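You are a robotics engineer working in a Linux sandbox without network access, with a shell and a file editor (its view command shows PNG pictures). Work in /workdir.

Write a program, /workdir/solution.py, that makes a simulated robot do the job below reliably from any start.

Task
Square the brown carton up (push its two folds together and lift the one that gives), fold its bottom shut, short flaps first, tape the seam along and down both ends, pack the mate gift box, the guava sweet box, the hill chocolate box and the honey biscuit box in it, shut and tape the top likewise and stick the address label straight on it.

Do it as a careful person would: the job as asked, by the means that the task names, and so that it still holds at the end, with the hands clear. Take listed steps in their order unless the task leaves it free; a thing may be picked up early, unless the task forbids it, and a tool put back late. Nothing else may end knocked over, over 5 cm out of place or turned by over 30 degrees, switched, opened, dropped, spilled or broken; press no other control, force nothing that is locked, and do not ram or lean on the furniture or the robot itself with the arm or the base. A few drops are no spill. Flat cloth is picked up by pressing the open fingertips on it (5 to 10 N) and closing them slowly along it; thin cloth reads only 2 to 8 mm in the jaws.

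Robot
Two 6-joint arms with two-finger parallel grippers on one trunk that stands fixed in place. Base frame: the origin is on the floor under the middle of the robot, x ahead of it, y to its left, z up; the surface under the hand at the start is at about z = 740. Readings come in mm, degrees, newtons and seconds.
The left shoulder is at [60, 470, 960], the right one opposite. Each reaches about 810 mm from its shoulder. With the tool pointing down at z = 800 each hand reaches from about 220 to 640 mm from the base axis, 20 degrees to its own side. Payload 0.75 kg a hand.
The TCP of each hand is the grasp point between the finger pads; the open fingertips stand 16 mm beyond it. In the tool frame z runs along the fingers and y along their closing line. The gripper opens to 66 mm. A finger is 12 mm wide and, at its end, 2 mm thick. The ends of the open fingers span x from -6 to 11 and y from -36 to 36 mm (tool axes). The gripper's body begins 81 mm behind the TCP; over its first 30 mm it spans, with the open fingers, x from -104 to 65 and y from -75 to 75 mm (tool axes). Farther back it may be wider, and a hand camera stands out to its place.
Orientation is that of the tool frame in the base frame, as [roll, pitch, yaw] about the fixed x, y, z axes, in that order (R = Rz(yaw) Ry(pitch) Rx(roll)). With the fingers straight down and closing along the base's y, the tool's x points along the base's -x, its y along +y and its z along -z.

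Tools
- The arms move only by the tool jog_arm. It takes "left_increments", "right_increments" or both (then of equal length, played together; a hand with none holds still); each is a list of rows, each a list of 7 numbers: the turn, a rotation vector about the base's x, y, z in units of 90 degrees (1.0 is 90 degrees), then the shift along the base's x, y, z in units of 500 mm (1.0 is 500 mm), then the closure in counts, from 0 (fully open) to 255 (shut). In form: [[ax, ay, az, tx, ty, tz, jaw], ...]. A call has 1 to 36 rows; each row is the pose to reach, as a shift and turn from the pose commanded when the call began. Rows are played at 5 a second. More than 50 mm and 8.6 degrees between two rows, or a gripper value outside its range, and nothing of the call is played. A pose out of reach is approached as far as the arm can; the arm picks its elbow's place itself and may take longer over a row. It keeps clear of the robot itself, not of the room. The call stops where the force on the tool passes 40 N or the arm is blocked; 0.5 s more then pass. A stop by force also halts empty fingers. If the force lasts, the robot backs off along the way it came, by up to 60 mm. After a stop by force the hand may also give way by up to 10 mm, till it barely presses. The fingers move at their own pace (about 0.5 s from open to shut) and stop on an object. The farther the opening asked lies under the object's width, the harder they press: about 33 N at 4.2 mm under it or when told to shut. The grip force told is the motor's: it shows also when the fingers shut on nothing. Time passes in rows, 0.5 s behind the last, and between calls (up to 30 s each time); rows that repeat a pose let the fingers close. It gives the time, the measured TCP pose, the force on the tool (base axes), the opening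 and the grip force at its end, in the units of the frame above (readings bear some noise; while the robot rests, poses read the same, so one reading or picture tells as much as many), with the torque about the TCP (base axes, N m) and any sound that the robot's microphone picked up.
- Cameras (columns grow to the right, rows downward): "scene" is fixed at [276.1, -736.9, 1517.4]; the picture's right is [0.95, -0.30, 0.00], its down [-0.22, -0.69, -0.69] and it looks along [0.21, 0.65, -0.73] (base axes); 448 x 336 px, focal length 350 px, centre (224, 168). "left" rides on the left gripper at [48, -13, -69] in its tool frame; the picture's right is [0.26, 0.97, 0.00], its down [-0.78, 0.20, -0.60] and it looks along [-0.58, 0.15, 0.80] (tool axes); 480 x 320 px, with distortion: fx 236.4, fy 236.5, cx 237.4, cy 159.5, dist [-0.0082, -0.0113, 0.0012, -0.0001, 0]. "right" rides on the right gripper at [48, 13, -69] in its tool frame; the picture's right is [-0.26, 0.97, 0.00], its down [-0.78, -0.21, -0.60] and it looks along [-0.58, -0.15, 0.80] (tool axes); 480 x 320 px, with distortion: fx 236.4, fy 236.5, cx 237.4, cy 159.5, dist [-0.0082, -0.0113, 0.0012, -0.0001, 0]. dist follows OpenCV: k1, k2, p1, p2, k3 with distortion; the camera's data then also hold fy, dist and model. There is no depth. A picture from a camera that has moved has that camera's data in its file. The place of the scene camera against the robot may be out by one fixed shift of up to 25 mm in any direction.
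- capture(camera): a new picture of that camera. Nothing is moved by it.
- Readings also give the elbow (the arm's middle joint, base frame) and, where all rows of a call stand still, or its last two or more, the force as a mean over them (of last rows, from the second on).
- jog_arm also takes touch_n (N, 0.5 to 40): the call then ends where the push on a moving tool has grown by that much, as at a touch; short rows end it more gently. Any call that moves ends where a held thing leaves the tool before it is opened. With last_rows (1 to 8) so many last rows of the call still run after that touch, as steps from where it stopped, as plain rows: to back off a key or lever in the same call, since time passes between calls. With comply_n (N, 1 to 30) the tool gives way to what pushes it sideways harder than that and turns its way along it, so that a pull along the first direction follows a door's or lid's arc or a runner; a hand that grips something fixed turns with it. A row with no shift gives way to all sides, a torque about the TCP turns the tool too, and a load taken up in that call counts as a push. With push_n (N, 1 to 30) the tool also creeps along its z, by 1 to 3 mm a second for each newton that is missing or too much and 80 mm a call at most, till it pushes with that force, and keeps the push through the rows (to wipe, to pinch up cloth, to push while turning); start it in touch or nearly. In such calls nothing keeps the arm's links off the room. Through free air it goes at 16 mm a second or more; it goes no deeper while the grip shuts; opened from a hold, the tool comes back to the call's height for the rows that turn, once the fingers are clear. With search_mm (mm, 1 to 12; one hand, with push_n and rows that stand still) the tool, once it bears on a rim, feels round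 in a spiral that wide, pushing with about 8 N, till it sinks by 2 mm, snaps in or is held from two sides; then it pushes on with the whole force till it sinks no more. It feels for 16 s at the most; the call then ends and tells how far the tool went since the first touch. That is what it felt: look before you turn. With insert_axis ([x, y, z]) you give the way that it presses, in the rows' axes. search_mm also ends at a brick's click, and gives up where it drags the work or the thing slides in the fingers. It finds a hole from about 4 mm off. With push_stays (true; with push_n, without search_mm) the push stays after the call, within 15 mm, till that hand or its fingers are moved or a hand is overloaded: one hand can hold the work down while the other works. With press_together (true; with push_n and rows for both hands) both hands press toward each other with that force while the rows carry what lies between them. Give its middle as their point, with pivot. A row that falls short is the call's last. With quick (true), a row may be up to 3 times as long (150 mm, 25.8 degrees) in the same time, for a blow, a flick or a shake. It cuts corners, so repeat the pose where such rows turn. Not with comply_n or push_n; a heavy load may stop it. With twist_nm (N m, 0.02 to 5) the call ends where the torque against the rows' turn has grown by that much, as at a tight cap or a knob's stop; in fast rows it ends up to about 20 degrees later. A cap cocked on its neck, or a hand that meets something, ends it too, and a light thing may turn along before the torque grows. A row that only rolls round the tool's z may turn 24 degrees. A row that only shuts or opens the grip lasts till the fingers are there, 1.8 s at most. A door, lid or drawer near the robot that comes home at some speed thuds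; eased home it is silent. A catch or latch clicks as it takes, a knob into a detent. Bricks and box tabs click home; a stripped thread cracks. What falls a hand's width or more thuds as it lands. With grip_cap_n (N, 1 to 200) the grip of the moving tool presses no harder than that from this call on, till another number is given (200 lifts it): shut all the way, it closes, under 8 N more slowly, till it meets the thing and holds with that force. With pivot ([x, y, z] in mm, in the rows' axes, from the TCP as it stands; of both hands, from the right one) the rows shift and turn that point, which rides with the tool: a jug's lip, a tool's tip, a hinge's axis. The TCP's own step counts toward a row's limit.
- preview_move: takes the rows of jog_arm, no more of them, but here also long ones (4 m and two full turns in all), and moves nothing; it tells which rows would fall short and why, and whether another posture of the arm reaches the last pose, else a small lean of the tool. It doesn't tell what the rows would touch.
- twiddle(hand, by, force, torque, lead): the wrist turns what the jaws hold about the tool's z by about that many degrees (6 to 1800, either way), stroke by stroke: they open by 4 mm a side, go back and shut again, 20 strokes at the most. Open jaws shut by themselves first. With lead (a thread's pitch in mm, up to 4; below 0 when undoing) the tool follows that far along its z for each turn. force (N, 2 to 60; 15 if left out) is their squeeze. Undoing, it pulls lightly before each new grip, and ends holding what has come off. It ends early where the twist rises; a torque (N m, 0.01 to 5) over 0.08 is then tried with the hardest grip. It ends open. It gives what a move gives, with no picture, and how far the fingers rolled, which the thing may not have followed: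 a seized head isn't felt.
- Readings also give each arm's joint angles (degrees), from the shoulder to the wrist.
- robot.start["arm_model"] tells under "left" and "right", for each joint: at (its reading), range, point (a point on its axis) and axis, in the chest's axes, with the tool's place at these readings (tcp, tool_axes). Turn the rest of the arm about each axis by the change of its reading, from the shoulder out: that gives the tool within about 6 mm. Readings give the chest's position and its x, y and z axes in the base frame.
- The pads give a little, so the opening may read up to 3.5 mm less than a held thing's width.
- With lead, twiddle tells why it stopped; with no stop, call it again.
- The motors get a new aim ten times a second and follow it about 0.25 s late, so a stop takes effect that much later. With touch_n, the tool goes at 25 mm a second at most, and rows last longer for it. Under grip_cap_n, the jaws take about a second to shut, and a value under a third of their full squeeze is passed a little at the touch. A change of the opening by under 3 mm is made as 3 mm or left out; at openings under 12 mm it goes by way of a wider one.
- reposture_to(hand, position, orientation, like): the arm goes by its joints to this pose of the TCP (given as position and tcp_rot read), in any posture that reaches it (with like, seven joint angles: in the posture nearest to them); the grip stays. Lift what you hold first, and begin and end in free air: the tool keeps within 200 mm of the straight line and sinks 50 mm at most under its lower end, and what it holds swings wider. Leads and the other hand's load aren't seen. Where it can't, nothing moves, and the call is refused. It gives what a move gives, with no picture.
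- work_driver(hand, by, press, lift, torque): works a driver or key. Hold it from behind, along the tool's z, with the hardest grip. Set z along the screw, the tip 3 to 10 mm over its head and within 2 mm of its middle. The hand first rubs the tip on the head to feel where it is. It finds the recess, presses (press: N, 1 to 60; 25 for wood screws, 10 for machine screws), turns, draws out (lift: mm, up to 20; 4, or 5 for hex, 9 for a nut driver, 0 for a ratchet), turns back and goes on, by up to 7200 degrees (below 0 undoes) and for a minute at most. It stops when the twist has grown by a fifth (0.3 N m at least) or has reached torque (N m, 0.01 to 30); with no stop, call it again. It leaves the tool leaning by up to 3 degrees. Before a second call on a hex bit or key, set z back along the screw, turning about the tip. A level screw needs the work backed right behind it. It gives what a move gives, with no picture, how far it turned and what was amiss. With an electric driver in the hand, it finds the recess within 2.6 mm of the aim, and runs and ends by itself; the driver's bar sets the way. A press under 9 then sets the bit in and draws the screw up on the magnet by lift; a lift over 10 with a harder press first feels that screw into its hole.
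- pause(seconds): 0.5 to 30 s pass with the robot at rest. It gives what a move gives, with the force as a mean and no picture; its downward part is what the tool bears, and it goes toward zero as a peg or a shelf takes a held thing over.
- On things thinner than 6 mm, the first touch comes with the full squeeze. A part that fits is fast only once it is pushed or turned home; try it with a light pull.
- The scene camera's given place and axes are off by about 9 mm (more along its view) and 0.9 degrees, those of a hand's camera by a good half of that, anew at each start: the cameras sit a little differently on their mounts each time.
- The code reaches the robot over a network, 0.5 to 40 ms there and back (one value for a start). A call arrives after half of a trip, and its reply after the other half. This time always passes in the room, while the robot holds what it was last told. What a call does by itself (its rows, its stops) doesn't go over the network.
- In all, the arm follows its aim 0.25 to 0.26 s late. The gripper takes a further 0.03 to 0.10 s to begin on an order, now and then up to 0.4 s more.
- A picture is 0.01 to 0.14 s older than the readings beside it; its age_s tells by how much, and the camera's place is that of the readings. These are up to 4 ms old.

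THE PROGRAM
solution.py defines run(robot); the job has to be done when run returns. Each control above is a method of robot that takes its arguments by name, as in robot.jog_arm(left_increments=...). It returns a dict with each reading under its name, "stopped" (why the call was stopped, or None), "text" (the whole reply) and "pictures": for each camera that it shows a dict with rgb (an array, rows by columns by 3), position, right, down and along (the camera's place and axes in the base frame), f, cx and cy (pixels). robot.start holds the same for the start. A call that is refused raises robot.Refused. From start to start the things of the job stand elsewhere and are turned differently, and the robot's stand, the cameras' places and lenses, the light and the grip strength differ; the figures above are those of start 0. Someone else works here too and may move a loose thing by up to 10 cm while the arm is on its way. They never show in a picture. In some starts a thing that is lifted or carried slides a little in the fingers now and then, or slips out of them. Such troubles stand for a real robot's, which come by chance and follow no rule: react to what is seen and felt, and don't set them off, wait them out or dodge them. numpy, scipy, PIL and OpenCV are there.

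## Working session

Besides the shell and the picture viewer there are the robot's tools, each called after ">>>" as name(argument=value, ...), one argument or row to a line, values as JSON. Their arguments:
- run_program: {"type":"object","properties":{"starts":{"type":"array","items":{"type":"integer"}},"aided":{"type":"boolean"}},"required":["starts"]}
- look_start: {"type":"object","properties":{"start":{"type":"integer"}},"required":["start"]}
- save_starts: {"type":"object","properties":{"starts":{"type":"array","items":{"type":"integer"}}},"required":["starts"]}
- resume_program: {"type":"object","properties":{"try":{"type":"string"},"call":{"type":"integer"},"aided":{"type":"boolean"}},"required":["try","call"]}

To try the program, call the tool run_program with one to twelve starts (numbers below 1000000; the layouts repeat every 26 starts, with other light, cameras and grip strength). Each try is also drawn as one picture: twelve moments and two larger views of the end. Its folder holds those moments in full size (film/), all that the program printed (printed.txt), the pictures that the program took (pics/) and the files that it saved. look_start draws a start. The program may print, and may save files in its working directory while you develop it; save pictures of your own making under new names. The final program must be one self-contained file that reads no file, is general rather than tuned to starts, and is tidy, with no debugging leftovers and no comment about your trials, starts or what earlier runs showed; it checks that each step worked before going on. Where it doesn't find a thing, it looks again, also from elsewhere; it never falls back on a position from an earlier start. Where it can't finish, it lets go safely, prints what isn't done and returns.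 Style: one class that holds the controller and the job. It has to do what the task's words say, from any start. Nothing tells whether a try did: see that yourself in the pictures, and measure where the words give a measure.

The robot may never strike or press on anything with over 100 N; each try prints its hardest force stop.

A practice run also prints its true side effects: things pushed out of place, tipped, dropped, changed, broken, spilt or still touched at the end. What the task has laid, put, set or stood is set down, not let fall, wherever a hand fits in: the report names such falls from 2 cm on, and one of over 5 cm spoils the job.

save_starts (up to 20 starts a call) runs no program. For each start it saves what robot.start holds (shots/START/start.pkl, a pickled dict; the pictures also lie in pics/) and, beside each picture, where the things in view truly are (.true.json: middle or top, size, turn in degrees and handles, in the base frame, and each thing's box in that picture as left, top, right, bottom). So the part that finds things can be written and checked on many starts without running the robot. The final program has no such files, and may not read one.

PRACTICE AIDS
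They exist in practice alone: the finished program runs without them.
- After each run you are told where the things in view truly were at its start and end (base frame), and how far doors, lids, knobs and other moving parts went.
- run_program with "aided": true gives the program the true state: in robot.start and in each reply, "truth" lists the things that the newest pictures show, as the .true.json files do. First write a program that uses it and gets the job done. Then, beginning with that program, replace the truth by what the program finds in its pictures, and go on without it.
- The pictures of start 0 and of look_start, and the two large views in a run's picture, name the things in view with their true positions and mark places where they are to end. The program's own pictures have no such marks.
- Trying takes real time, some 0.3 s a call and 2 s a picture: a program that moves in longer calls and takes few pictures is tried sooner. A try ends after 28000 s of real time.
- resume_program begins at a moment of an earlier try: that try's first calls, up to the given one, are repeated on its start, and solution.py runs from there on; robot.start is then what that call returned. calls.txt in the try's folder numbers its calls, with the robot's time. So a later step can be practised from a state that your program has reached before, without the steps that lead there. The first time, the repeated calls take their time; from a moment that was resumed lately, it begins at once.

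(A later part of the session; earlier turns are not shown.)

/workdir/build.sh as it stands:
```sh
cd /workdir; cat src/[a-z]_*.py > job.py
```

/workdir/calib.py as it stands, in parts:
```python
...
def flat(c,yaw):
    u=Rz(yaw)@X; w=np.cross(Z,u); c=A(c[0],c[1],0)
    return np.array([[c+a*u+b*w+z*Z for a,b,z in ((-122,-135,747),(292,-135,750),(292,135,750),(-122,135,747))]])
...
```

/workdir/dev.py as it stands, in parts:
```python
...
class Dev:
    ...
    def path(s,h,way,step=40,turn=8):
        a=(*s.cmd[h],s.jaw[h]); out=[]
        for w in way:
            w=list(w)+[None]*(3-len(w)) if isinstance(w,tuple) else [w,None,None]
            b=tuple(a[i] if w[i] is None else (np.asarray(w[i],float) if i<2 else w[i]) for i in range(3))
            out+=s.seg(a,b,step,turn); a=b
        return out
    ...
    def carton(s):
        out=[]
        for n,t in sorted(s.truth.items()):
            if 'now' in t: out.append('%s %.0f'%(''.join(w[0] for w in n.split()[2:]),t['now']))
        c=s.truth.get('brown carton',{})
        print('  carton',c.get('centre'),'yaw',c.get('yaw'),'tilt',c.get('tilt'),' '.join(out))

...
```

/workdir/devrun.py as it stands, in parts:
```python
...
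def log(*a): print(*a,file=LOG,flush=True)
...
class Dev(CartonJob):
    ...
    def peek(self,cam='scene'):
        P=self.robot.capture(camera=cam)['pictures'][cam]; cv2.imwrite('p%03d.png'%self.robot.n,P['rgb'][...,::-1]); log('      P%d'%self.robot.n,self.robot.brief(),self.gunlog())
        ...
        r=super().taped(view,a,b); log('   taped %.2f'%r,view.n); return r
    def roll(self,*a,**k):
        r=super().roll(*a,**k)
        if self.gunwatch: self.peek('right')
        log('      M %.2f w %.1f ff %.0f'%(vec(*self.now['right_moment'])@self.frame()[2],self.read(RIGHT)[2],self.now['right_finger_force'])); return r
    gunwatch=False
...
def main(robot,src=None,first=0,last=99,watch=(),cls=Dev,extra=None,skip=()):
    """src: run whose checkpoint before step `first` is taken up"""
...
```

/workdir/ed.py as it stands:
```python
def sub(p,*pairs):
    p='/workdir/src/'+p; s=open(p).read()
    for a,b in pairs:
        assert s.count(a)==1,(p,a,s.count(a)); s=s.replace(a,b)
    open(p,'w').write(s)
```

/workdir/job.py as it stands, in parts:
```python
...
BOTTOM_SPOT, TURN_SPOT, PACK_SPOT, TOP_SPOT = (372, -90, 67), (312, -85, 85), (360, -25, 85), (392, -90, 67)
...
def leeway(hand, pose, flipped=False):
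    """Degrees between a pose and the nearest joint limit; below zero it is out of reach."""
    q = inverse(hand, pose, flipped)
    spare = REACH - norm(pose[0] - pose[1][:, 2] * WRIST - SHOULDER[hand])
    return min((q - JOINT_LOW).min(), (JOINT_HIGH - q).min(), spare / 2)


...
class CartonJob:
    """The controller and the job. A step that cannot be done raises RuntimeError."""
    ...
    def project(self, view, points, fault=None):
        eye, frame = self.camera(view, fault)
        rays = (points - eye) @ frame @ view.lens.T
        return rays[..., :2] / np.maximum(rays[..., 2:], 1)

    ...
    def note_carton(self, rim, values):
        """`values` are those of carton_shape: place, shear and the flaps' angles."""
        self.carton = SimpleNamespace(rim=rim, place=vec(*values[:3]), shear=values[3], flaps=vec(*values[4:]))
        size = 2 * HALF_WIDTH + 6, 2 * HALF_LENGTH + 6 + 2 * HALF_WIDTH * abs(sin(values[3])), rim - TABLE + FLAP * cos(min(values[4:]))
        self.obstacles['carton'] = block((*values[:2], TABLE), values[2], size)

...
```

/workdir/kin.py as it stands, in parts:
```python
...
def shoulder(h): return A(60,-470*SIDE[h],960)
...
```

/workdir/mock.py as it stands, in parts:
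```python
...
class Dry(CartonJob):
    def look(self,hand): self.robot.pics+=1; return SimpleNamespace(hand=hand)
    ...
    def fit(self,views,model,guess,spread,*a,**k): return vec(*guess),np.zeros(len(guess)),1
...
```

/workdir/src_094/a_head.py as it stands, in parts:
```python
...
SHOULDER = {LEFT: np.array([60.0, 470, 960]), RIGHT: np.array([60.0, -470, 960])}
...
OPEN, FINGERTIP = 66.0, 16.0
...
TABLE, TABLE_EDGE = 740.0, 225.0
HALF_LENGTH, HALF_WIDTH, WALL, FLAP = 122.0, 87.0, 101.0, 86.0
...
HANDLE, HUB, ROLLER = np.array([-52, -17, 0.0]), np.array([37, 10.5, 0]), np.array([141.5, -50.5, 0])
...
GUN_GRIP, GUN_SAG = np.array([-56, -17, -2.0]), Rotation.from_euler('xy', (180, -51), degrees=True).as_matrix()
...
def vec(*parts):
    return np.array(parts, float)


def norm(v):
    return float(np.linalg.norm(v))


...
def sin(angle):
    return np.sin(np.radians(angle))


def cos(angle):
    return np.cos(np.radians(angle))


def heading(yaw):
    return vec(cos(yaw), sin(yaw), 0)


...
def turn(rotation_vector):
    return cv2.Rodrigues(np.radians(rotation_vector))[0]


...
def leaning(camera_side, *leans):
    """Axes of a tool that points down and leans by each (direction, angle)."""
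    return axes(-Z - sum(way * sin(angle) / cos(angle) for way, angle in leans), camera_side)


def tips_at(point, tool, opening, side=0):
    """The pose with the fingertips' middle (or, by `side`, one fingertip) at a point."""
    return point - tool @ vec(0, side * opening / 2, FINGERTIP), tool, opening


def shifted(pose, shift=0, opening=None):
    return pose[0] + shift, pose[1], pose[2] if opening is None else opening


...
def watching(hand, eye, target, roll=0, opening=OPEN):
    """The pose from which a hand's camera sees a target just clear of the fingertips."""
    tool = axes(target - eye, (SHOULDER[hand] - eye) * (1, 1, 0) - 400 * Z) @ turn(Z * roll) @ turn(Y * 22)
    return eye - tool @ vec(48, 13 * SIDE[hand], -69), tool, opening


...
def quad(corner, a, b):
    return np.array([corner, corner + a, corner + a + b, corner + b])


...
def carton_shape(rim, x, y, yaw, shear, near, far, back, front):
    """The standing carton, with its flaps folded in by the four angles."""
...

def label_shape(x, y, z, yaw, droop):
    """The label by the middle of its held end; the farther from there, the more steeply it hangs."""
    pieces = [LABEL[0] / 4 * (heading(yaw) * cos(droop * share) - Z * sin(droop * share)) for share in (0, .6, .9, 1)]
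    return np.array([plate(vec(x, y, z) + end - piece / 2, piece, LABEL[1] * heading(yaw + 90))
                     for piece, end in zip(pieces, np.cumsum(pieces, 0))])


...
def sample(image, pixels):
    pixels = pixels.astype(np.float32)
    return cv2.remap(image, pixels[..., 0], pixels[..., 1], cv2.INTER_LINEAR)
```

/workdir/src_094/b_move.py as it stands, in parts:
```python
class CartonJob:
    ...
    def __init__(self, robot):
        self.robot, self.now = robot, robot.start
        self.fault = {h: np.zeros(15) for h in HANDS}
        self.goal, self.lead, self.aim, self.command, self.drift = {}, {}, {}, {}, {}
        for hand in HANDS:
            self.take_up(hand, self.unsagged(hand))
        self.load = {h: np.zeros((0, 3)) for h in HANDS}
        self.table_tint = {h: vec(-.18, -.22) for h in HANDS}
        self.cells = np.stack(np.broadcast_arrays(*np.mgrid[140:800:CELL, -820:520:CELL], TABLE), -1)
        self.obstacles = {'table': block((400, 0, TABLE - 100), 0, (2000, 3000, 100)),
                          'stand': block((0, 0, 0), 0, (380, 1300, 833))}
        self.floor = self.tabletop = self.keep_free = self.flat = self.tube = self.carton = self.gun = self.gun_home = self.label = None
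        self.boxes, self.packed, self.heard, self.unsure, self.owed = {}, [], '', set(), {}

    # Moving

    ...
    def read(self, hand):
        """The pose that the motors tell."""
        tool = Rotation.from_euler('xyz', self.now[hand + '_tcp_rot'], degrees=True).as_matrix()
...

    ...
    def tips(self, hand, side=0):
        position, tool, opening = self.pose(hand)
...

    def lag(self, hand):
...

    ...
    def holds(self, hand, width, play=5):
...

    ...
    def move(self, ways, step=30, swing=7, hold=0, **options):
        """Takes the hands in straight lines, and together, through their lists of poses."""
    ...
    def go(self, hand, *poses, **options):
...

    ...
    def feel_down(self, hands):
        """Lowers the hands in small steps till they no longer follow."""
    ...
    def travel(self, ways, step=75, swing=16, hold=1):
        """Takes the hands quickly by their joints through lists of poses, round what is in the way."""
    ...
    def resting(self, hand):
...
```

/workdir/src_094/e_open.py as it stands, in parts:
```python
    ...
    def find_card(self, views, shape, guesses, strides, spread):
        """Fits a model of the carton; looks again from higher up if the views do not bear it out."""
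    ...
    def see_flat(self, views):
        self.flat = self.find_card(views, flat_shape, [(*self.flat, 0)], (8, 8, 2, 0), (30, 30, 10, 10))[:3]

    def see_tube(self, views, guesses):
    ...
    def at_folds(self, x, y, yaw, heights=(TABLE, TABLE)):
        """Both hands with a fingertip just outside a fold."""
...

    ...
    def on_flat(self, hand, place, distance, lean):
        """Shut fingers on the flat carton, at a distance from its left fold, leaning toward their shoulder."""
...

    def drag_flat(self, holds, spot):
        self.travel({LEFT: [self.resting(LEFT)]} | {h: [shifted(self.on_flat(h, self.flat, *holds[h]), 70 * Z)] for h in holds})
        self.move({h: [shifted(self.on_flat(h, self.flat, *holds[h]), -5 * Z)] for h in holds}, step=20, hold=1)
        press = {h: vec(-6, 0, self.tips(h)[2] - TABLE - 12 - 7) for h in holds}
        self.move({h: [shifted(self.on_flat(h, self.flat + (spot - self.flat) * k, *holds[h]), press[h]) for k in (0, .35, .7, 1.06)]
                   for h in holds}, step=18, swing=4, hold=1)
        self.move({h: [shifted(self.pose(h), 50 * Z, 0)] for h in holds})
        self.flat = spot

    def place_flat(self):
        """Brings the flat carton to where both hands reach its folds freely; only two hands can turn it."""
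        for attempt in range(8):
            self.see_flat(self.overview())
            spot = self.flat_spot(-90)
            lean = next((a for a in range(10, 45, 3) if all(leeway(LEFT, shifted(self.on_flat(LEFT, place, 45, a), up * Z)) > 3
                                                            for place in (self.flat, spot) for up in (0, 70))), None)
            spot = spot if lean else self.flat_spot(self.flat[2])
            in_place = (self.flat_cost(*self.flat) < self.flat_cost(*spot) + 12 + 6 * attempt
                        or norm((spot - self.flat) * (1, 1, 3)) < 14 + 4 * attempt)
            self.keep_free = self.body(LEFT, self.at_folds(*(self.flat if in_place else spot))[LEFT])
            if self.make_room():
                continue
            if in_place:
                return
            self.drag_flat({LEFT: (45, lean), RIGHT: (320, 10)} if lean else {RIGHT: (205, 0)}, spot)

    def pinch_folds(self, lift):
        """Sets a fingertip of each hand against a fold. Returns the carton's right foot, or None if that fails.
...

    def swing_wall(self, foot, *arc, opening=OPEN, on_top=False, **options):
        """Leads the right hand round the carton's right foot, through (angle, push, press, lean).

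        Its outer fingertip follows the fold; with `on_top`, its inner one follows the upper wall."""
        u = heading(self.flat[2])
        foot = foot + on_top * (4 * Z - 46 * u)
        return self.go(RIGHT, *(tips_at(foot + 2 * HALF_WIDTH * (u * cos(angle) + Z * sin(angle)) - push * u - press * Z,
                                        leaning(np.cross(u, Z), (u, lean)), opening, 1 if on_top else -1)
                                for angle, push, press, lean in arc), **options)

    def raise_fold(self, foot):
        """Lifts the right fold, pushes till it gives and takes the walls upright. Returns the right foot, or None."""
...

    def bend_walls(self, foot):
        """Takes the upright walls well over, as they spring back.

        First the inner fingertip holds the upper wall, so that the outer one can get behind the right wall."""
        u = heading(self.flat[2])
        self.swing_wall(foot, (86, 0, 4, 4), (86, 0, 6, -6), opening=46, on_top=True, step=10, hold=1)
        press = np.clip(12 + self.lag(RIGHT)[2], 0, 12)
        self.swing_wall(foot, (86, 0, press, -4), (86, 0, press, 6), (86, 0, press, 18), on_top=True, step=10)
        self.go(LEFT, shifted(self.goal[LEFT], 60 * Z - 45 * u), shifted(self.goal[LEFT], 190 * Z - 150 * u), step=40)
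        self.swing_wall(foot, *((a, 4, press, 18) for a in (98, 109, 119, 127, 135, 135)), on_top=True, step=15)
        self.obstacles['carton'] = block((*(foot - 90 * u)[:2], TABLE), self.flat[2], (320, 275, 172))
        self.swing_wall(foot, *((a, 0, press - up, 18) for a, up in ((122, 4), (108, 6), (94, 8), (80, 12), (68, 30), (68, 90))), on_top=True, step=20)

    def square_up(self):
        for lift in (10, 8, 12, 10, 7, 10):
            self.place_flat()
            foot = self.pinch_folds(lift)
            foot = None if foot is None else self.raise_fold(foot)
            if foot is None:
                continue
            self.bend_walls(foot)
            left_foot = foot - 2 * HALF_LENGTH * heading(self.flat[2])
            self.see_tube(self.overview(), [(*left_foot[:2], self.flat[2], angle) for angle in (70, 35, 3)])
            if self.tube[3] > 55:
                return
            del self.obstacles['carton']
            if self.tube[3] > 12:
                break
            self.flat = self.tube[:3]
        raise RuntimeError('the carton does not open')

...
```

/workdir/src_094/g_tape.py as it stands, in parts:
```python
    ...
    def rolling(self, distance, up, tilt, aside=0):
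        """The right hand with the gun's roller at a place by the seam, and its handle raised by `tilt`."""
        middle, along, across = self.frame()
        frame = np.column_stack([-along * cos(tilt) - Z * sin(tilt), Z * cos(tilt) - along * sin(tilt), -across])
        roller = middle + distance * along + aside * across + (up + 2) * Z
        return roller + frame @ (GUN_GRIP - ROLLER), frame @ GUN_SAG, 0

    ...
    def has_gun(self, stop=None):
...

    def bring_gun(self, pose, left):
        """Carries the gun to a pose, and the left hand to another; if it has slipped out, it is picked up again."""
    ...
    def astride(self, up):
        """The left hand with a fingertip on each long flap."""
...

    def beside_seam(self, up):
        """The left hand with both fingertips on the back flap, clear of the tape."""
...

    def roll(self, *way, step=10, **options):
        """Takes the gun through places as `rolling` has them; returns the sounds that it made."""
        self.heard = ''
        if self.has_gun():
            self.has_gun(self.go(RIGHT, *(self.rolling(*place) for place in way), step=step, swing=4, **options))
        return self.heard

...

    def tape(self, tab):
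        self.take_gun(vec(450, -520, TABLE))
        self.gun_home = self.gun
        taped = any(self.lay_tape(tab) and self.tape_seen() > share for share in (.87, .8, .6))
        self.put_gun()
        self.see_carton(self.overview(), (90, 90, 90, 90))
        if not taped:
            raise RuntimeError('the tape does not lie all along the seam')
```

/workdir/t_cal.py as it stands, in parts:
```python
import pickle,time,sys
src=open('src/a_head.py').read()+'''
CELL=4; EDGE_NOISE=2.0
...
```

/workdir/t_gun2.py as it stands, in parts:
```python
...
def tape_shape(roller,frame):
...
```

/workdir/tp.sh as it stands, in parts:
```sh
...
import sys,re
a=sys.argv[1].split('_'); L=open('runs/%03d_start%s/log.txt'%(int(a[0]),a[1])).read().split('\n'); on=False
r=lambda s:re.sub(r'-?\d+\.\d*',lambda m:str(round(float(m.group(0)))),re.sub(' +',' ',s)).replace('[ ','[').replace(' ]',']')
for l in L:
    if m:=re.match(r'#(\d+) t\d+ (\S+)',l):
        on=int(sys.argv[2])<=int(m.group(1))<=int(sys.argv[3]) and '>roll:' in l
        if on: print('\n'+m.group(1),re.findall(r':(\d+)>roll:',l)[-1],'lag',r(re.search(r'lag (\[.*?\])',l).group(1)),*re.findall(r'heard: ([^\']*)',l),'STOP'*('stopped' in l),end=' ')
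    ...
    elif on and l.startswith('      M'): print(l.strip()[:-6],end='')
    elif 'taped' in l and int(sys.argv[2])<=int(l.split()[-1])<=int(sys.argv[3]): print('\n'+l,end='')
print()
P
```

```bash
cd /workdir; cat > /tmp/e1.py <<'E'
from ed import sub
sub('a_head.py',
('''def label_shape(''','''def tape_shape(roller, frame):
    """The side of the gun's roll, and of the tape from there round the roller, that faces the carton."""
    bends = [HUB - ROLLER + 52 * heading(a) for a in (170, 220, 270)] + [11 * heading(a) for a in (265, 330)]
    return np.array([quad(a - 23 * Z, b - a, 46 * Z) for a, b in zip(bends, bends[1:])]) @ frame.T + roller


def label_shape('''))
sub('b_move.py',("self.owed = {}, [], '', set(), {}\n","self.owed = {}, [], '', set(), {}\n        self.ajar = self.gun_aside = 0\n"))
s=open('src/g_tape.py').read()
a=s.index('    def roll(self'); b=s.index('    def tape(self')
s=s[:a]+'''    def along_seam(self):
        """The left hand where its camera looks along the seam."""
        middle, along, across = self.frame()
        return watching(LEFT, middle + 225 * along + 20 * across + 185 * Z, middle - 45 * along + 10 * Z)

    def sight_gun(self, flaps):
        """Notes how far aside the gun has to be aimed for its roller to be on the seam."""
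        view, c, (position, tool, _) = self.look(LEFT), self.carton, self.pose(RIGHT)
        frame = tool @ GUN_SAG.T
        roller = position + frame @ (ROLLER - GUN_GRIP)
        place, _, carton_agrees = self.fit([view], lambda v: [('card', carton_shape(c.rim, *v, 0, *flaps))],
                                           c.place, (12, 12, 4), (20, 12, 6, 4))
        miss, _, gun_agrees = self.fit([view], lambda v: [('orange', tape_shape(roller + frame @ v[:3], frame @ turn(Y * v[3])))],
                                       (0, 0, 0, 0), (6, 6, 20, 3), (28, 16, 8, 4))
        if min(carton_agrees, gun_agrees) > .3:
            middle, _, across = self.frame(place)
            aside = (roller + frame @ miss[:3] - middle) @ across
            c.place[2] = (c.place[2] + place[2]) / 2
            middle, _, across = self.frame()
            self.gun_aside = (roller - middle) @ across - aside

    def roll(self, *way, step=10, **options):
        """Takes the gun through places as `rolling` has them; returns the sounds that it made."""
        self.heard = ''
        if self.has_gun():
            self.has_gun(self.go(RIGHT, *(self.rolling(*place) for place in way), step=step, swing=4, **options))
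        return self.heard

    def start_tape(self, low):
        """Presses the roller on the far end till the tape is heard to run off. Returns where it is aimed, or None."""
        self.roll((-162, -10, 90), step=30)
        sighted = self.gun_aside
        for aim, aside in (-88, 0), (-82, 16), (-82, -16), (-72, 0):
            self.gun_aside = sighted + aside
            self.roll((-157, low, 95), step=30)
            self.roll((aim, low, 100, 10), hold=1)
            if 'rip' in self.roll((aim, low + 27, 100, 10), step=7):
                return aim
            self.roll((-157, low + 27, 92), step=25)
        self.roll((-160, 0, 88), (-175, 45, 86), step=25)
        return None

    def roll_along(self, aim):
        """Rolls over the far edge and along the seam, till the roller drops over the near edge. Returns where that was."""
        self.roll((aim, 0, 100, 10), (aim - 8, 12, 98, 8), (aim - 8, 21, 96, 5), (aim - 8, 8, 90, 0), (-62, 4, 66, -4), step=8)
        self.go(LEFT, self.astride(15), self.astride(60))
        self.travel({LEFT: [self.along_seam()]})
        self.sight_gun((90, 90, 90, 90))
        self.travel({LEFT: [self.beside_seam(45)]})
        self.go(LEFT, self.beside_seam(-14), step=14)
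        self.roll((-30, 2, 60), (40, -2, 52), (90, -5, 40), (112, -5, 34), step=14)
        level = self.lag(RIGHT)[2]
        for edge in range(122, 175, 7):
            self.roll((edge, -5, 32), step=7)
            if self.lag(RIGHT)[2] > level + 5:
                break
        return edge

    def end_tape(self, edge, low):
        """Rolls down the near end, and raises the handle till the blade cuts. Returns whether it was heard to."""
        self.roll((edge, 0, 26), (edge - 4, 2, 22), (114, -1, 22), (105, -5, 22), (105, low, 22), step=7)
        cut = any('snap' in self.roll((105, low, tilt - 20), (108, low, tilt - 10), (120, low, tilt - 4), (140, low, tilt), step=7)
                  for tilt in (56, 66))
        self.roll((165, -20, 58), (175, 10, 58), (175, 70, 58), (175, 70, 58, -100), step=25)
        return cut

    def lay_tape(self, tab):
        """Rolls tape up the far end, along the seam and down the near end, while the left hand holds the carton.

        Tape only takes where the roller bears hard on the card, so the roller is aimed well into the carton;
        the jaws and the joints give. Returns whether a strip was laid and cut."""
        self.gun_aside = 0
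        self.bring_gun(self.rolling(-175, 50, 86), self.along_seam())
        self.sight_gun(self.carton.flaps)
        self.travel({LEFT: [self.astride(75)]})
        self.go(LEFT, self.astride(40), self.astride(-14), step=15)
        if self.tips(LEFT)[2] > self.carton.rim + 20:
            raise RuntimeError('the long flaps do not go down')
        aim = self.start_tape(15 - tab)
        laid = aim is not None and self.end_tape(self.roll_along(aim), 26 - tab)
        self.go(LEFT, shifted(self.goal[LEFT], 65 * Z))
        return laid

    def taped(self, view, start, end):
        """The share of a line that is orange in a view: as red as the card beside it, but less blue."""
        points = np.linspace(start, end, 20) + vec(10, -10, -58, 58)[:, None, None] * self.frame()[2]
        shades = np.log(sample(view.rgb, self.project(view, points)) + 8)
        red, _, blue = (shades[:2] - np.median(np.vstack(shades[2:]), 0)).T
        return ((red > -.3) & (red - blue > .14)).any(1).mean()

    def tape_seen(self):
        """Whether the strip is seen to come along the seam and to go down the near end; farther off it glares."""
        middle, along, across = self.frame()
        self.travel({LEFT: [watching(LEFT, middle + 235 * along + 150 * across + 190 * Z, middle + 50 * along)]})
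        view, c = self.look(LEFT), self.carton
        place = self.fit([view], lambda v: [('card', carton_shape(c.rim, *v, 0, 90, 90, 90, 90))], c.place, (10, 10, 3), (14, 10, 6, 4))[0]
        middle, along, _ = self.frame(place)
        end = middle + (HALF_LENGTH + 2) * along
        shares = self.taped(view, middle + 20 * along + 2 * Z, middle + 112 * along + 2 * Z), self.taped(view, end - 12 * Z, end - 34 * Z)
        if max(shares) > .5:
            c.flaps[:] = 90
        return min(shares) > .72

'''+s[b:]
open('src/g_tape.py','w').write(s)
sub('g_tape.py',("roller = middle + distance * along + aside * across + (up + 2) * Z","roller = middle + distance * along + (aside + self.gun_aside) * across + (up + 2) * Z"),
("taped = any(self.lay_tape(tab) and self.tape_seen() > share for share in (.87, .8, .6))","taped = any(self.lay_tape(tab) and self.tape_seen() for _ in range(3))"))
E
cat > /tmp/e2.py <<'E'
from ed import sub
sub('e_open.py',
('''        self.travel({LEFT: [self.resting(LEFT)]} | {h: [shifted(self.on_flat(h, self.flat, *holds[h]), 70 * Z)] for h in holds})
        self.move({h: [shifted(self.on_flat(h, self.flat, *holds[h]), -5 * Z)] for h in holds}, step=20, hold=1)
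        press = {h: vec(-6, 0, self.tips(h)[2] - TABLE - 12 - 7) for h in holds}
        self.move({h: [shifted(self.on_flat(h, self.flat + (spot - self.flat) * k, *holds[h]), press[h]) for k in (0, .35, .7, 1.06)]
                   for h in holds}, step=18, swing=4, hold=1)
        self.move({h: [shifted(self.pose(h), 50 * Z, 0)] for h in holds})
''','''        """Slides the flat carton with a press that goes by each arm's reach, as it is stiffer near its shoulder."""
        def pose(hand, share, shift):
            return shifted(self.on_flat(hand, self.flat + (spot - self.flat) * share, *holds[hand]), shift)

        rise = 60 + 2 * HALF_WIDTH * sin(self.ajar)
        self.travel({LEFT: [self.resting(LEFT)]} | {h: [pose(h, 0, rise * Z)] for h in holds})
        self.move({h: [pose(h, 0, 5 * Z)] for h in holds}, step=20, hold=1)
        self.feel_down(holds)
        press = {h: vec(-6, 0, self.tips(h)[2] - TABLE - 12 - norm((self.tips(h) - SHOULDER[h])[:2]) / 68) for h in holds}
        self.move({h: [pose(h, k, press[h]) for k in (0, .35, .7, 1.06)] for h in holds}, step=18, swing=4, hold=1)
        self.move({h: [shifted(self.pose(h), rise * Z, 0)] for h in holds})
'''),
("RIGHT: (320, 10)}","RIGHT: (245, 10)}"),
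('''        self.flat = self.find_card(views, flat_shape, [(*self.flat, 0)], (8, 8, 2, 0), (30, 30, 10, 10))[:3]
''','''        """Finds the carton that lies flat or, after a try that failed, ajar."""
        if self.ajar:
            *place, self.ajar = self.find_card(views, tube_shape, [(*self.flat, self.ajar)], (8, 8, 2, 4), (30, 30, 10, 10))
        else:
            *place, _ = self.find_card(views, flat_shape, [(*self.flat, 0)], (8, 8, 2, 0), (30, 30, 10, 10))
        self.flat = vec(*place)
'''),
('''    def swing_wall(self, foot, *arc, opening=OPEN, on_top=False, **options):
        """Leads the right hand round the carton's right foot, through (angle, push, press, lean).
''','''    def on_wall(self, foot, *arc, opening=OPEN, on_top=False):
        """The right hand round the carton's right foot, through (angle, push, press, lean).
'''),
('''        return self.go(RIGHT, *(tips_at(foot + 2 * HALF_WIDTH * (u * cos(angle) + Z * sin(angle)) - push * u - press * Z,
                                        leaning(np.cross(u, Z), (u, lean)), opening, 1 if on_top else -1)
                                for angle, push, press, lean in arc), **options)
''','''        return [tips_at(foot + 2 * HALF_WIDTH * (u * cos(angle) + Z * sin(angle)) - push * u - press * Z,
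                        leaning(np.cross(u, Z), (u, lean)), opening, 1 if on_top else -1) for angle, push, press, lean in arc]

    def swing_wall(self, foot, *arc, opening=OPEN, on_top=False, **options):
        return self.go(RIGHT, *self.on_wall(foot, *arc, opening=opening, on_top=on_top), **options)
'''),
('''    def bend_walls(self, foot):''','''    def raise_again(self):
        """Takes the walls of a carton that stands ajar upright, against the left hand. Returns the right foot."""
        u = heading(self.flat[2])
        foot = vec(*self.flat[:2], TABLE + 3) + 2 * HALF_LENGTH * u
        over, down = (self.at_folds(*self.flat, (z, z))[LEFT] for z in (TABLE + 75, TABLE + 6))
        self.travel({LEFT: [over], RIGHT: self.on_wall(foot, (self.ajar, -24, -60, 17))})
        self.move({LEFT: [down], RIGHT: self.on_wall(foot, (self.ajar, -24, 10, 17))}, step=18)
        self.feel_down([LEFT])
        foot += ((self.tips(LEFT) - foot) @ u + 2 * HALF_LENGTH + 3) * u
        self.swing_wall(foot, *((a, 4, 10, 17) for a in np.linspace(self.ajar, 85, 7)), step=12)
        self.swing_wall(foot, (85, 4, 10, 17), opening=46)
        return foot

    def bend_walls(self, foot):'''),
('''        First the inner fingertip holds the upper wall, so that the outer one can get behind the right wall."""
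        u = heading(self.flat[2])
        self.swing_wall(foot, (86, 0, 4, 4), (86, 0, 6, -6), opening=46, on_top=True, step=10, hold=1)
        press = np.clip(12 + self.lag(RIGHT)[2], 0, 12)
        self.swing_wall(foot, (86, 0, press, -4), (86, 0, press, 6), (86, 0, press, 18), on_top=True, step=10)
''','''        First the inner fingertip holds the upper wall, so that the outer one can get behind the right wall.
        Its press also keeps the carton from sliding once the left hand has made way."""
        u = heading(self.flat[2])
        self.swing_wall(foot, (86, 2, 5, 8), (87, 2, 12, 1), (88, 2, 17, -6), opening=46, on_top=True, step=10, hold=1)
        press = 17 + np.clip(13 + self.lag(RIGHT)[2], -5, 7)
        self.swing_wall(foot, (89, 2, press, -4), (91, 2, press, 6), (94, 2, press, 18), on_top=True, step=10)
'''),
('''        self.swing_wall(foot, *((a, 4, press, 18) for a in (98, 109, 119, 127, 135, 135)), on_top=True, step=15)
''','''        self.swing_wall(foot, *((a, 4, press - up, 18) for a, up in ((101, 0), (110, 3), (119, 6), (127, 8), (135, 9), (135, 9))), on_top=True, step=15)
'''),
("((122, 4), (108, 6), (94, 8), (80, 12), (68, 30), (68, 90))","((122, 13), (108, 15), (94, 17), (80, 21), (68, 39), (68, 99))"),
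('''            foot = self.pinch_folds(lift)
            foot = None if foot is None else self.raise_fold(foot)
''','''            foot = self.raise_again() if self.ajar else self.pinch_folds(lift)
            foot = foot if foot is None or self.ajar else self.raise_fold(foot)
'''),
('''            if self.tube[3] > 12:
                break
            self.flat = self.tube[:3]
''','''            self.flat, self.ajar = self.tube[:3], self.tube[3] * (self.tube[3] > 10)
'''))
E
PYTHONPATH=. python3 /tmp/e1.py && PYTHONPATH=. python3 /tmp/e2.py; sh build.sh; python3 mock.py 0 25 2>&1 | tail -20 | cut -c1-220
```

```text
start 0
    [(315, 300, 90, True), (315, 165, 90, True), (405, 210, 90, True), (497, 194, -89, True)]
    flat [381. -15. -90.] 2
  FAILED tape the bottom RuntimeError('the right hand does not reach [ 552. -164. 1178.]') 
   t 146 calls 86 pics 26 findthi 9+1; makeroo 30+0; squareup 41+2; standup 19+0; foldfla 14+0; foldfla 24+1
start 25
    [(315, 300, 90, True), (300, 165, 90, True), (420, 330, 90, True), (425, 213, 172, True)]
    flat [381. -15. -90.] 2
  FAILED tape the bottom RuntimeError('the right hand does not reach [ 552. -164. 1178.]') 
   t 161 calls 97 pics 27 findthi 9+1; makeroo 44+1; squareup 41+2; standup 19+0; foldfla 14+0; foldfla 24+1
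```

```bash
cd /workdir; python3 - <<'E'
from job import *
import off
j=CartonJob(off.R0)
for rim,sp in ((927,BOTTOM_SPOT),(927,(385,-80,63)),(927,(385,-100,71)),(844,TOP_SPOT)):
    j.note_carton(rim,(*sp,0,88,88,50,50))
    print([round(leeway(RIGHT,j.rolling(*p))) for p in ((-175,50,86),(-170,45,78),(-165,45,72),(-165,45,66),(-175,30,86,-60),(-162,-10,90),(-157,-45,95),(-88,-45,100,10),(-96,21,96,5))],round(leeway(LEFT,j.along_seam())))
E
```

```text
[-12, 9, 20, 30, 16, 8, 10, 20, 7] 19
[-13, 8, 18, 27, 17, 8, 11, 20, 6] 31
[-22, 2, 14, 26, 5, -2, -1, 11, -2] 6
[9, 26, 38, 49, 32, 20, 19, 29, 21] 37
```

```bash
cd /workdir; PYTHONPATH=. python3 - <<'E'
from ed import sub
sub('g_tape.py',("(-175, 45, 86), step=25","(-168, 45, 74), step=25"),("self.rolling(-175, 50, 86)","self.rolling(-168, 45, 74)"),
("self.roll((-162, -10, 90), step=30)","self.roll((-166, 20, 82), (-162, -10, 90), step=30)"))
s=open('devrun.py').read()
s=s.replace("    def roll(self,*a,**k):","""    def sight_gun(self,f):
        super().sight_gun(f); log('   sighted: aim aside %.0f'%self.gun_aside)
    def roll(self,*a,**k):""").replace("        if self.gunwatch: self.peek('right')\n","        if self.gunwatch or 'red tape gun' not in self.robot.fresh: self.peek('right')\n")
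open('devrun.py','w').write(s)
E
sh build.sh; python3 mock.py 0 25 2>&1 | tail -20 | cut -c1-220; sed -i "s/elif 'taped' in l and/elif 'sighted' in l and prev: print('\\\\n'+l,end='')\n    elif 'taped' in l and/; s/        on=int(sys.argv\[2\])<=int(m.group(1))<=int(sys.argv\[3\]) and '>roll:' in l/        prev=int(sys.argv[2])<=int(m.group(1))<=int(sys.argv[3]); on=prev and '>roll:' in l/; s/on=False$/on=prev=False/" tp.sh; sh tp.sh 96_25 176 182 | cut -c1-100; cat > solution.py <<'E'
import sys; sys.path.insert(0,'/workdir'); from devrun import *
def run(robot): main(robot)
E
```

```text
start 0
    [(315, 300, 90, True), (315, 165, 90, True), (405, 210, 90, True), (497, 194, -89, True)]
    flat [381. -15. -90.] 2
   tape:1481>lay_tape:1454>roll_along:1421>travel:507 hands -12 left part [ 22.  78. -82.] right part [-13.  78. -74.] left at [ 284.  -51. 1051.]
   tape:1481>lay_tape:1454>roll_along:1423>travel:507 left carton -3 [387.  -6. 989.]
   tape:1481>lay_tape:1454>roll_along:1423>travel:507 hands -16 left part [-125.   25.  -93.] right part [-125.   25. -124.] left at [ 304.   41. 1072.]
   t 447 calls 244 pics 51 findthi 9+1; makeroo 30+0; squareup 41+2; standup 19+0; foldfla 14+0; foldfla 24+1; tapebot 73+2; turnove 31+1; packbox 61+1; foldfla 13+0; foldfla 25+1; tapetop 72+2; stickon 35+0
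start 25
    [(315, 300, 90, True), (300, 165, 90, True), (420, 330, 90, True), (425, 213, 172, True)]
    flat [381. -15. -90.] 2
   tape:1481>lay_tape:1454>roll_along:1421>travel:507 hands -11 left part [ 22.  78. -89.] right part [-22.  78. -74.] left at [ 284.  -51. 1049.]
   tape:1481>lay_tape:1454>roll_along:1423>travel:507 left carton -5 [387.  -6. 987.]
   stick_label:1616>take_label:1596 left label -2 [481. 162. 826.]
   t 462 calls 256 pics 52 findthi 9+1; makeroo 44+1; squareup 41+2; standup 19+1; foldfla 14+0; foldfla 24+1; tapebot 73+2; turnove 32+1; packbox 60+1; foldfla 13+0; foldfla 25+1; tapetop 72+2; stickon 35+0

181 1586 lag [0 -1 -1] rip, rip, rip  [98 3 12] t27 s[0 -1] read [106 -10 -2] 33 M -0.58 w 22.9[98 3
```

```bash
cd /workdir; PYTHONPATH=. python3 - <<'E'
from ed import sub
sub('g_tape.py',('''        self.go(LEFT, self.astride(15), self.astride(60))
        self.travel({LEFT: [self.along_seam()]})
        self.sight_gun((90, 90, 90, 90))
        self.travel({LEFT: [self.beside_seam(45)]})
        self.go(LEFT, self.beside_seam(-14), step=14)
''','''        along = self.frame()[1]
        self.go(LEFT, self.astride(15), shifted(self.astride(35), 45 * along), self.along_seam(), step=45, swing=8.4, hold=1)
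        self.sight_gun((90, 90, 90, 90))
        self.go(LEFT, shifted(self.beside_seam(60), 110 * along), self.beside_seam(35), step=45, swing=8.4)
        self.go(LEFT, self.beside_seam(-14), step=14)
'''))
E
sh build.sh; python3 mock.py 0 2>&1 | tail -20 | cut -c1-220
```

```text
start 0
    [(315, 300, 90, True), (315, 165, 90, True), (405, 210, 90, True), (497, 194, -89, True)]
    flat [381. -15. -90.] 2
   t 450 calls 242 pics 51 findthi 9+1; makeroo 30+0; squareup 41+2; standup 19+0; foldfla 14+0; foldfla 24+1; tapebot 75+2; turnove 31+1; packbox 61+1; foldfla 13+0; foldfla 25+1; tapetop 74+2; stickon 35+0
```

>>> run_program(
  starts=[2,7,11,19,16,6,8,9,3,12],
  aided=true,
)

```text
start 2: the program ran to its end; ended at 565 s after 355 calls; force stops 0; side effects: none; picture: runs/098_start2/film.png
truly, at the start (base frame, mm): mate gift box middle [314.0, 30.0, 760.0], turned -4.0 degrees; brown carton inside top [326.0, -229.0, 828.0], turned -58.0 degrees; guava sweet box middle [356.0, 133.0, 757.0], turned -132.0 degrees; honey biscuit box middle [498.0, -6.0, 760.0], turned 7.0 degrees; address label middle [615.0, -40.0, 815.0], turned -74.0 degrees; brown carton left wall middle [345.0, -175.0, 749.0], turned to 2.0 degrees (shut 90.0, open 0.0); brown carton front top flap middle [443.0, -155.0, 742.0], turned to 0.0 degrees (shut 90.0, open 0.0); brown carton left top flap middle [421.0, -127.0, 749.0], turned to 0.0 degrees (shut 90.0, open 0.0); brown carton back wall middle [454.0, -349.0, 752.0], turned to 178.0 degrees (shut 90.0, open 0.0); brown carton back top flap middle [533.0, -299.0, 752.0], turned to 0.0 degrees (shut 90.0, open 0.0); brown carton front bottom flap middle [284.0, -255.0, 742.0], turned to 0.0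 degrees (shut 90.0, open 0.0); brown carton left bottom flap middle [269.0, -223.0, 749.0], turned to 0.0 degrees (shut 90.0, open 0.0); brown carton back bottom flap middle [374.0, -399.0, 752.0], turned to 0.0 degrees (shut 90.0, open 0.0); green perch middle [415.0, 820.0, 761.0], turned 0.0 degrees; green perch middle [415.0, 890.0, 761.0], turned 0.0 degrees; label feeder middle [640.0, -33.0, 777.0], turned -74.0 degrees
truly, at the end (base frame, mm): brown carton middle [420.0, -8.0, 792.0], turned -22.0 degrees; address label middle [408.0, -50.0, 845.0], turned -112.0 degrees; brown carton back top flap middle [378.0, -132.0, 843.0], turned to 90.2 degrees (shut 90.0, open 0.0); brown carton back wall middle [362.0, -172.0, 792.0], turned to 92.2 degrees (shut 90.0, open 0.0); brown carton right top flap middle [464.0, -121.0, 839.0], turned to 90.0 degrees (shut 90.0, open 0.0); brown carton front top flap middle [404.0, -48.0, 843.0], turned to 90.2 degrees (shut 90.0, open 0.0); brown carton left top flap middle [319.0, -59.0, 839.0], turned to 90.0 degrees (shut 90.0, open 0.0); brown carton left wall middle [278.0, -45.0, 792.0], turned to 87.8 degrees (shut 90.0, open 0.0); brown carton right wall middle [504.0, -135.0, 792.0], turned to 87.8 degrees (shut 90.0, open 0.0)
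truly, parts that move: brown carton left wall turns from 90 (shut) to 0 (open) degrees: 2 at the start, 2 to 135 on the way, 87.8 at the end; brown carton front top flap turns from 90 (shut) to 0 (open) degrees: 0 at the start, -0.4 to 90.3 on the way, 90.2 at the end; brown carton left top flap turns from 90 (shut) to 0 (open) degrees: 0 at the start, -0.9 to 101.2 on the way, 90 at the end; brown carton back wall turns from 90 (shut) to 0 (open) degrees: 178 at the start, 45 to 178 on the way, 92.2 at the end; brown carton back top flap turns from 90 (shut) to 0 (open) degrees: 0 at the start, -0.6 to 90.3 on the way, 90.2 at the end; brown carton front bottom flap turns from 90 (shut) to 0 (open) degrees: 0 at the start, -4.3 to 90.2 on the way, 90 at the end; brown carton left bottom flap turns from 90 (shut) to 0 (open) degrees: 0 at the start, -0.8 to 103.1 on the way, 89.7 at the end; brown carton back bottom flap turns from 90 (shut) to 0 (open) degrees: 0 at the start, -3.4 to 90.1 on the way, 90 at the end
== step 0 find the things: call 0, sim 0, wall 0
== step 1 make room: call 15, sim 11, wall 48
== step 2 square the carton up: call 52, sim 62, wall 211
== step 3 stand it up: call 95, sim 122, wall 453
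== step 4 fold the short bottom flaps: call 106, sim 143, wall 539
== step 5 fold the long bottom flaps: call 119, sim 159, wall 617
== step 6 tape the bottom: call 129, sim 184, wall 740
== step 7 turn it over: call 186, sim 291, wall 1146
== step 8 pack the boxes: call 211, sim 323, wall 1250
== step 9 fold the short top flaps: call 262, sim 396, wall 1428
== step 10 fold the long top flaps: call 275, sim 412, wall 1491
== step 11 tape the top: call 285, sim 438, wall 1586
== step 12 stick the label on: call 328, sim 524, wall 1923
== end: call 355, sim 565, wall 2138 {'jog_arm': 2017, 'capture': 82, 'reposture_to': 18}

start 7: the program ran to its end; ended at 257 s after 157 calls; force stops 0; side effects: parcel label is still touched; picture: runs/098_start7/film.png
truly, at the start (base frame, mm): brown carton middle [439.0, -205.0, 742.0], turned -92.0 degrees; mate gift box middle [318.0, -27.0, 760.0], turned -4.0 degrees; brown carton inside top [394.0, -203.0, 828.0], turned -92.0 degrees; guava sweet box middle [358.0, 186.0, 757.0], turned -2.0 degrees; hill chocolate box middle [471.0, 8.0, 753.0], turned -81.0 degrees; honey biscuit box middle [355.0, 84.0, 760.0], turned 12.0 degrees; address label middle [572.0, 84.0, 815.0], turned -86.0 degrees; brown carton front bottom flap middle [345.0, -202.0, 742.0], turned to 0.0 degrees (shut 90.0, open 0.0); brown carton left bottom flap middle [350.0, -167.0, 749.0], turned to 0.0 degrees (shut 90.0, open 0.0); brown carton left wall middle [440.0, -170.0, 749.0], turned to 2.0 degrees (shut 90.0, open 0.0); brown carton back bottom flap middle [339.0, -371.0, 752.0], turned to 0.0 degrees (shut 90.0, open 0.0); brown carton back wall middle [433.0, -374.0, 752.0], turned to 178.0 degrees (shut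 90.0, open 0.0); brown carton left top flap middle [530.0, -173.0, 749.0], turned to 0.0 degrees (shut 90.0, open 0.0); brown carton front top flap middle [533.0, -208.0, 742.0], turned to 0.0 degrees (shut 90.0, open 0.0); brown carton back top flap middle [527.0, -378.0, 752.0], turned to 0.0 degrees (shut 90.0, open 0.0); leaflet middle [736.0, -223.0, 873.0], turned -108.0 degrees
truly, at the end (base frame, mm): brown carton middle [419.0, -5.0, 876.0], turned 159.0 degrees; mate gift box middle [594.0, 244.0, 760.0], turned 76.0 degrees; brown carton inside top [387.0, -85.0, 921.0], turned 159.0 degrees; guava sweet box middle [358.0, 186.0, 757.0], turned -2.0 degrees; hill chocolate box middle [339.0, 286.0, 753.0], turned -14.0 degrees; honey biscuit box middle [480.0, 215.0, 760.0], turned 76.0 degrees; address label middle [572.0, 80.0, 816.0], turned -83.0 degrees; brown carton back wall middle [349.0, -164.0, 876.0], turned to 92.3 degrees (shut 90.0, open 0.0); brown carton back bottom flap middle [365.0, -124.0, 927.0], turned to 90.1 degrees (shut 90.0, open 0.0); brown carton front bottom flap middle [403.0, -45.0, 927.0], turned to 90.1 degrees (shut 90.0, open 0.0); brown carton back top flap middle [350.0, -163.0, 783.0], turned to 0.8 degrees (shut 90.0, open 0.0); brown carton front top flap middle [419.0, -6.0, 783.0], turned to 1.8 degrees (shut 90.0, open 0.0); brown carton right bottom flap middle [310.0, -57.0, 923.0], turned to 89.8 degrees (shut 90.0, open 0.0); brown carton right wall middle [271.0, -40.0, 876.0], turned to 87.7 degrees (shut 90.0, open 0.0); brown carton right top flap middle [271.0, -40.0, 787.0], turned to -0.0 degrees (shut 90.0, open 0.0); label feeder middle [597.0, 83.0, 777.0], turned -83.0 degrees
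truly, parts that move: brown carton front bottom flap turns from 90 (shut) to 0 (open) degrees: 0 at the start, -6.2 to 90.1 on the way, 90.1 at the end; brown carton left bottom flap turns from 90 (shut) to 0 (open) degrees: 0 at the start, -0.2 to 100.1 on the way, 89.8 at the end; brown carton left wall turns from 90 (shut) to 0 (open) degrees: 2 at the start, 2 to 135 on the way, 87.7 at the end; brown carton back bottom flap turns from 90 (shut) to 0 (open) degrees: 0 at the start, -6.1 to 90.1 on the way, 90.1 at the end; brown carton back wall turns from 90 (shut) to 0 (open) degrees: 178 at the start, 45 to 178 on the way, 92.3 at the end; brown carton left top flap turns from 90 (shut) to 0 (open) degrees: 0 at the start, 0 to 0 on the way, 0 at the end; brown carton front top flap turns from 90 (shut) to 0 (open) degrees: 0 at the start, -0.6 to 2.7 on the way, 1.8 at the end; brown carton back top flap turns from 90 (shut) to 0 (open) degrees: 0 at the start, -1.1 to 6.2 on the way, 0.8 at the end
== step 0 find the things: call 0, sim 0, wall 0
== step 1 make room: call 15, sim 10, wall 43
== step 2 square the carton up: call 45, sim 54, wall 180
== step 3 stand it up: call 77, sim 101, wall 373
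== step 4 fold the short bottom flaps: call 88, sim 122, wall 461
== step 5 fold the long bottom flaps: call 101, sim 139, wall 540
== step 6 tape the bottom: call 110, sim 164, wall 652
== step 7 turn it over: call 152, sim 250, wall 1034
FAILED at call 156 
                                                                                                                                                                                 ~~~~~~~~~~~^^
  File "/workdir/job.py", line 1523, in turn_over
    self.carry(*grip, (grip[-1][0], 935, 0, 2), (spot(end, 45), 972, -30, 0), (spot(end, 15), 968, -60, 0),
    ~~~~~~~~~~^^^^^^^^^^^^^^^^^^^^^^^^^^^^^^^^^^^^^^^^^^^^^^^^^^^^^^^^^^^^^^^^^^^^^^^^^^^^^^^^^^^^^^^^^^^^^
               (end, 930, -90, 0), (end, 882, -90, 0))
               ^^^^^^^^^^^^^^^^^^^^^^^^^^^^^^^^^^^^^^^
  File "/workdir/job.py", line 1507, in carry
    raise RuntimeError('the carton has slipped')
RuntimeError: the carton has slipped

start 11: the program ran to its end; ended at 517 s after 326 calls; force stops 0; side effects: none; picture: runs/098_start11/film.png
truly, at the start (base frame, mm): brown carton middle [420.0, -115.0, 742.0], turned -90.0 degrees; mate gift box middle [330.0, 75.0, 760.0], turned 0.0 degrees; brown carton inside top [375.0, -115.0, 828.0], turned -90.0 degrees; guava sweet box middle [341.0, 250.0, 757.0], turned -101.0 degrees; hill chocolate box middle [469.0, 135.0, 753.0], turned 170.0 degrees; honey biscuit box middle [518.0, 261.0, 760.0], turned -157.0 degrees; address label middle [590.0, 130.0, 815.0], turned -90.0 degrees; brown carton left bottom flap middle [330.0, -80.0, 749.0], turned to 0.0 degrees (shut 90.0, open 0.0); brown carton front bottom flap middle [326.0, -115.0, 742.0], turned to 0.0 degrees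 (shut 90.0, open 0.0); brown carton left wall middle [420.0, -80.0, 749.0], turned to 2.0 degrees (shut 90.0, open 0.0); brown carton left top flap middle [510.0, -80.0, 749.0], turned to 0.0 degrees (shut 90.0, open 0.0); brown carton front top flap middle [514.0, -115.0, 742.0], turned to 0.0 degrees (shut 90.0, open 0.0); brown carton back bottom flap middle [326.0, -285.0, 752.0], turned to 0.0 degrees (shut 90.0, open 0.0); brown carton back wall middle [420.0, -285.0, 752.0], turned to 178.0 degrees (shut 90.0, open 0.0); brown carton right bottom flap middle [330.0, -320.0, 745.0], turned to -0.0 degrees (shut 90.0, open 0.0); brown carton right wall middle [420.0, -320.0, 745.0], turned to 2.0 degrees (shut 90.0, open 0.0)
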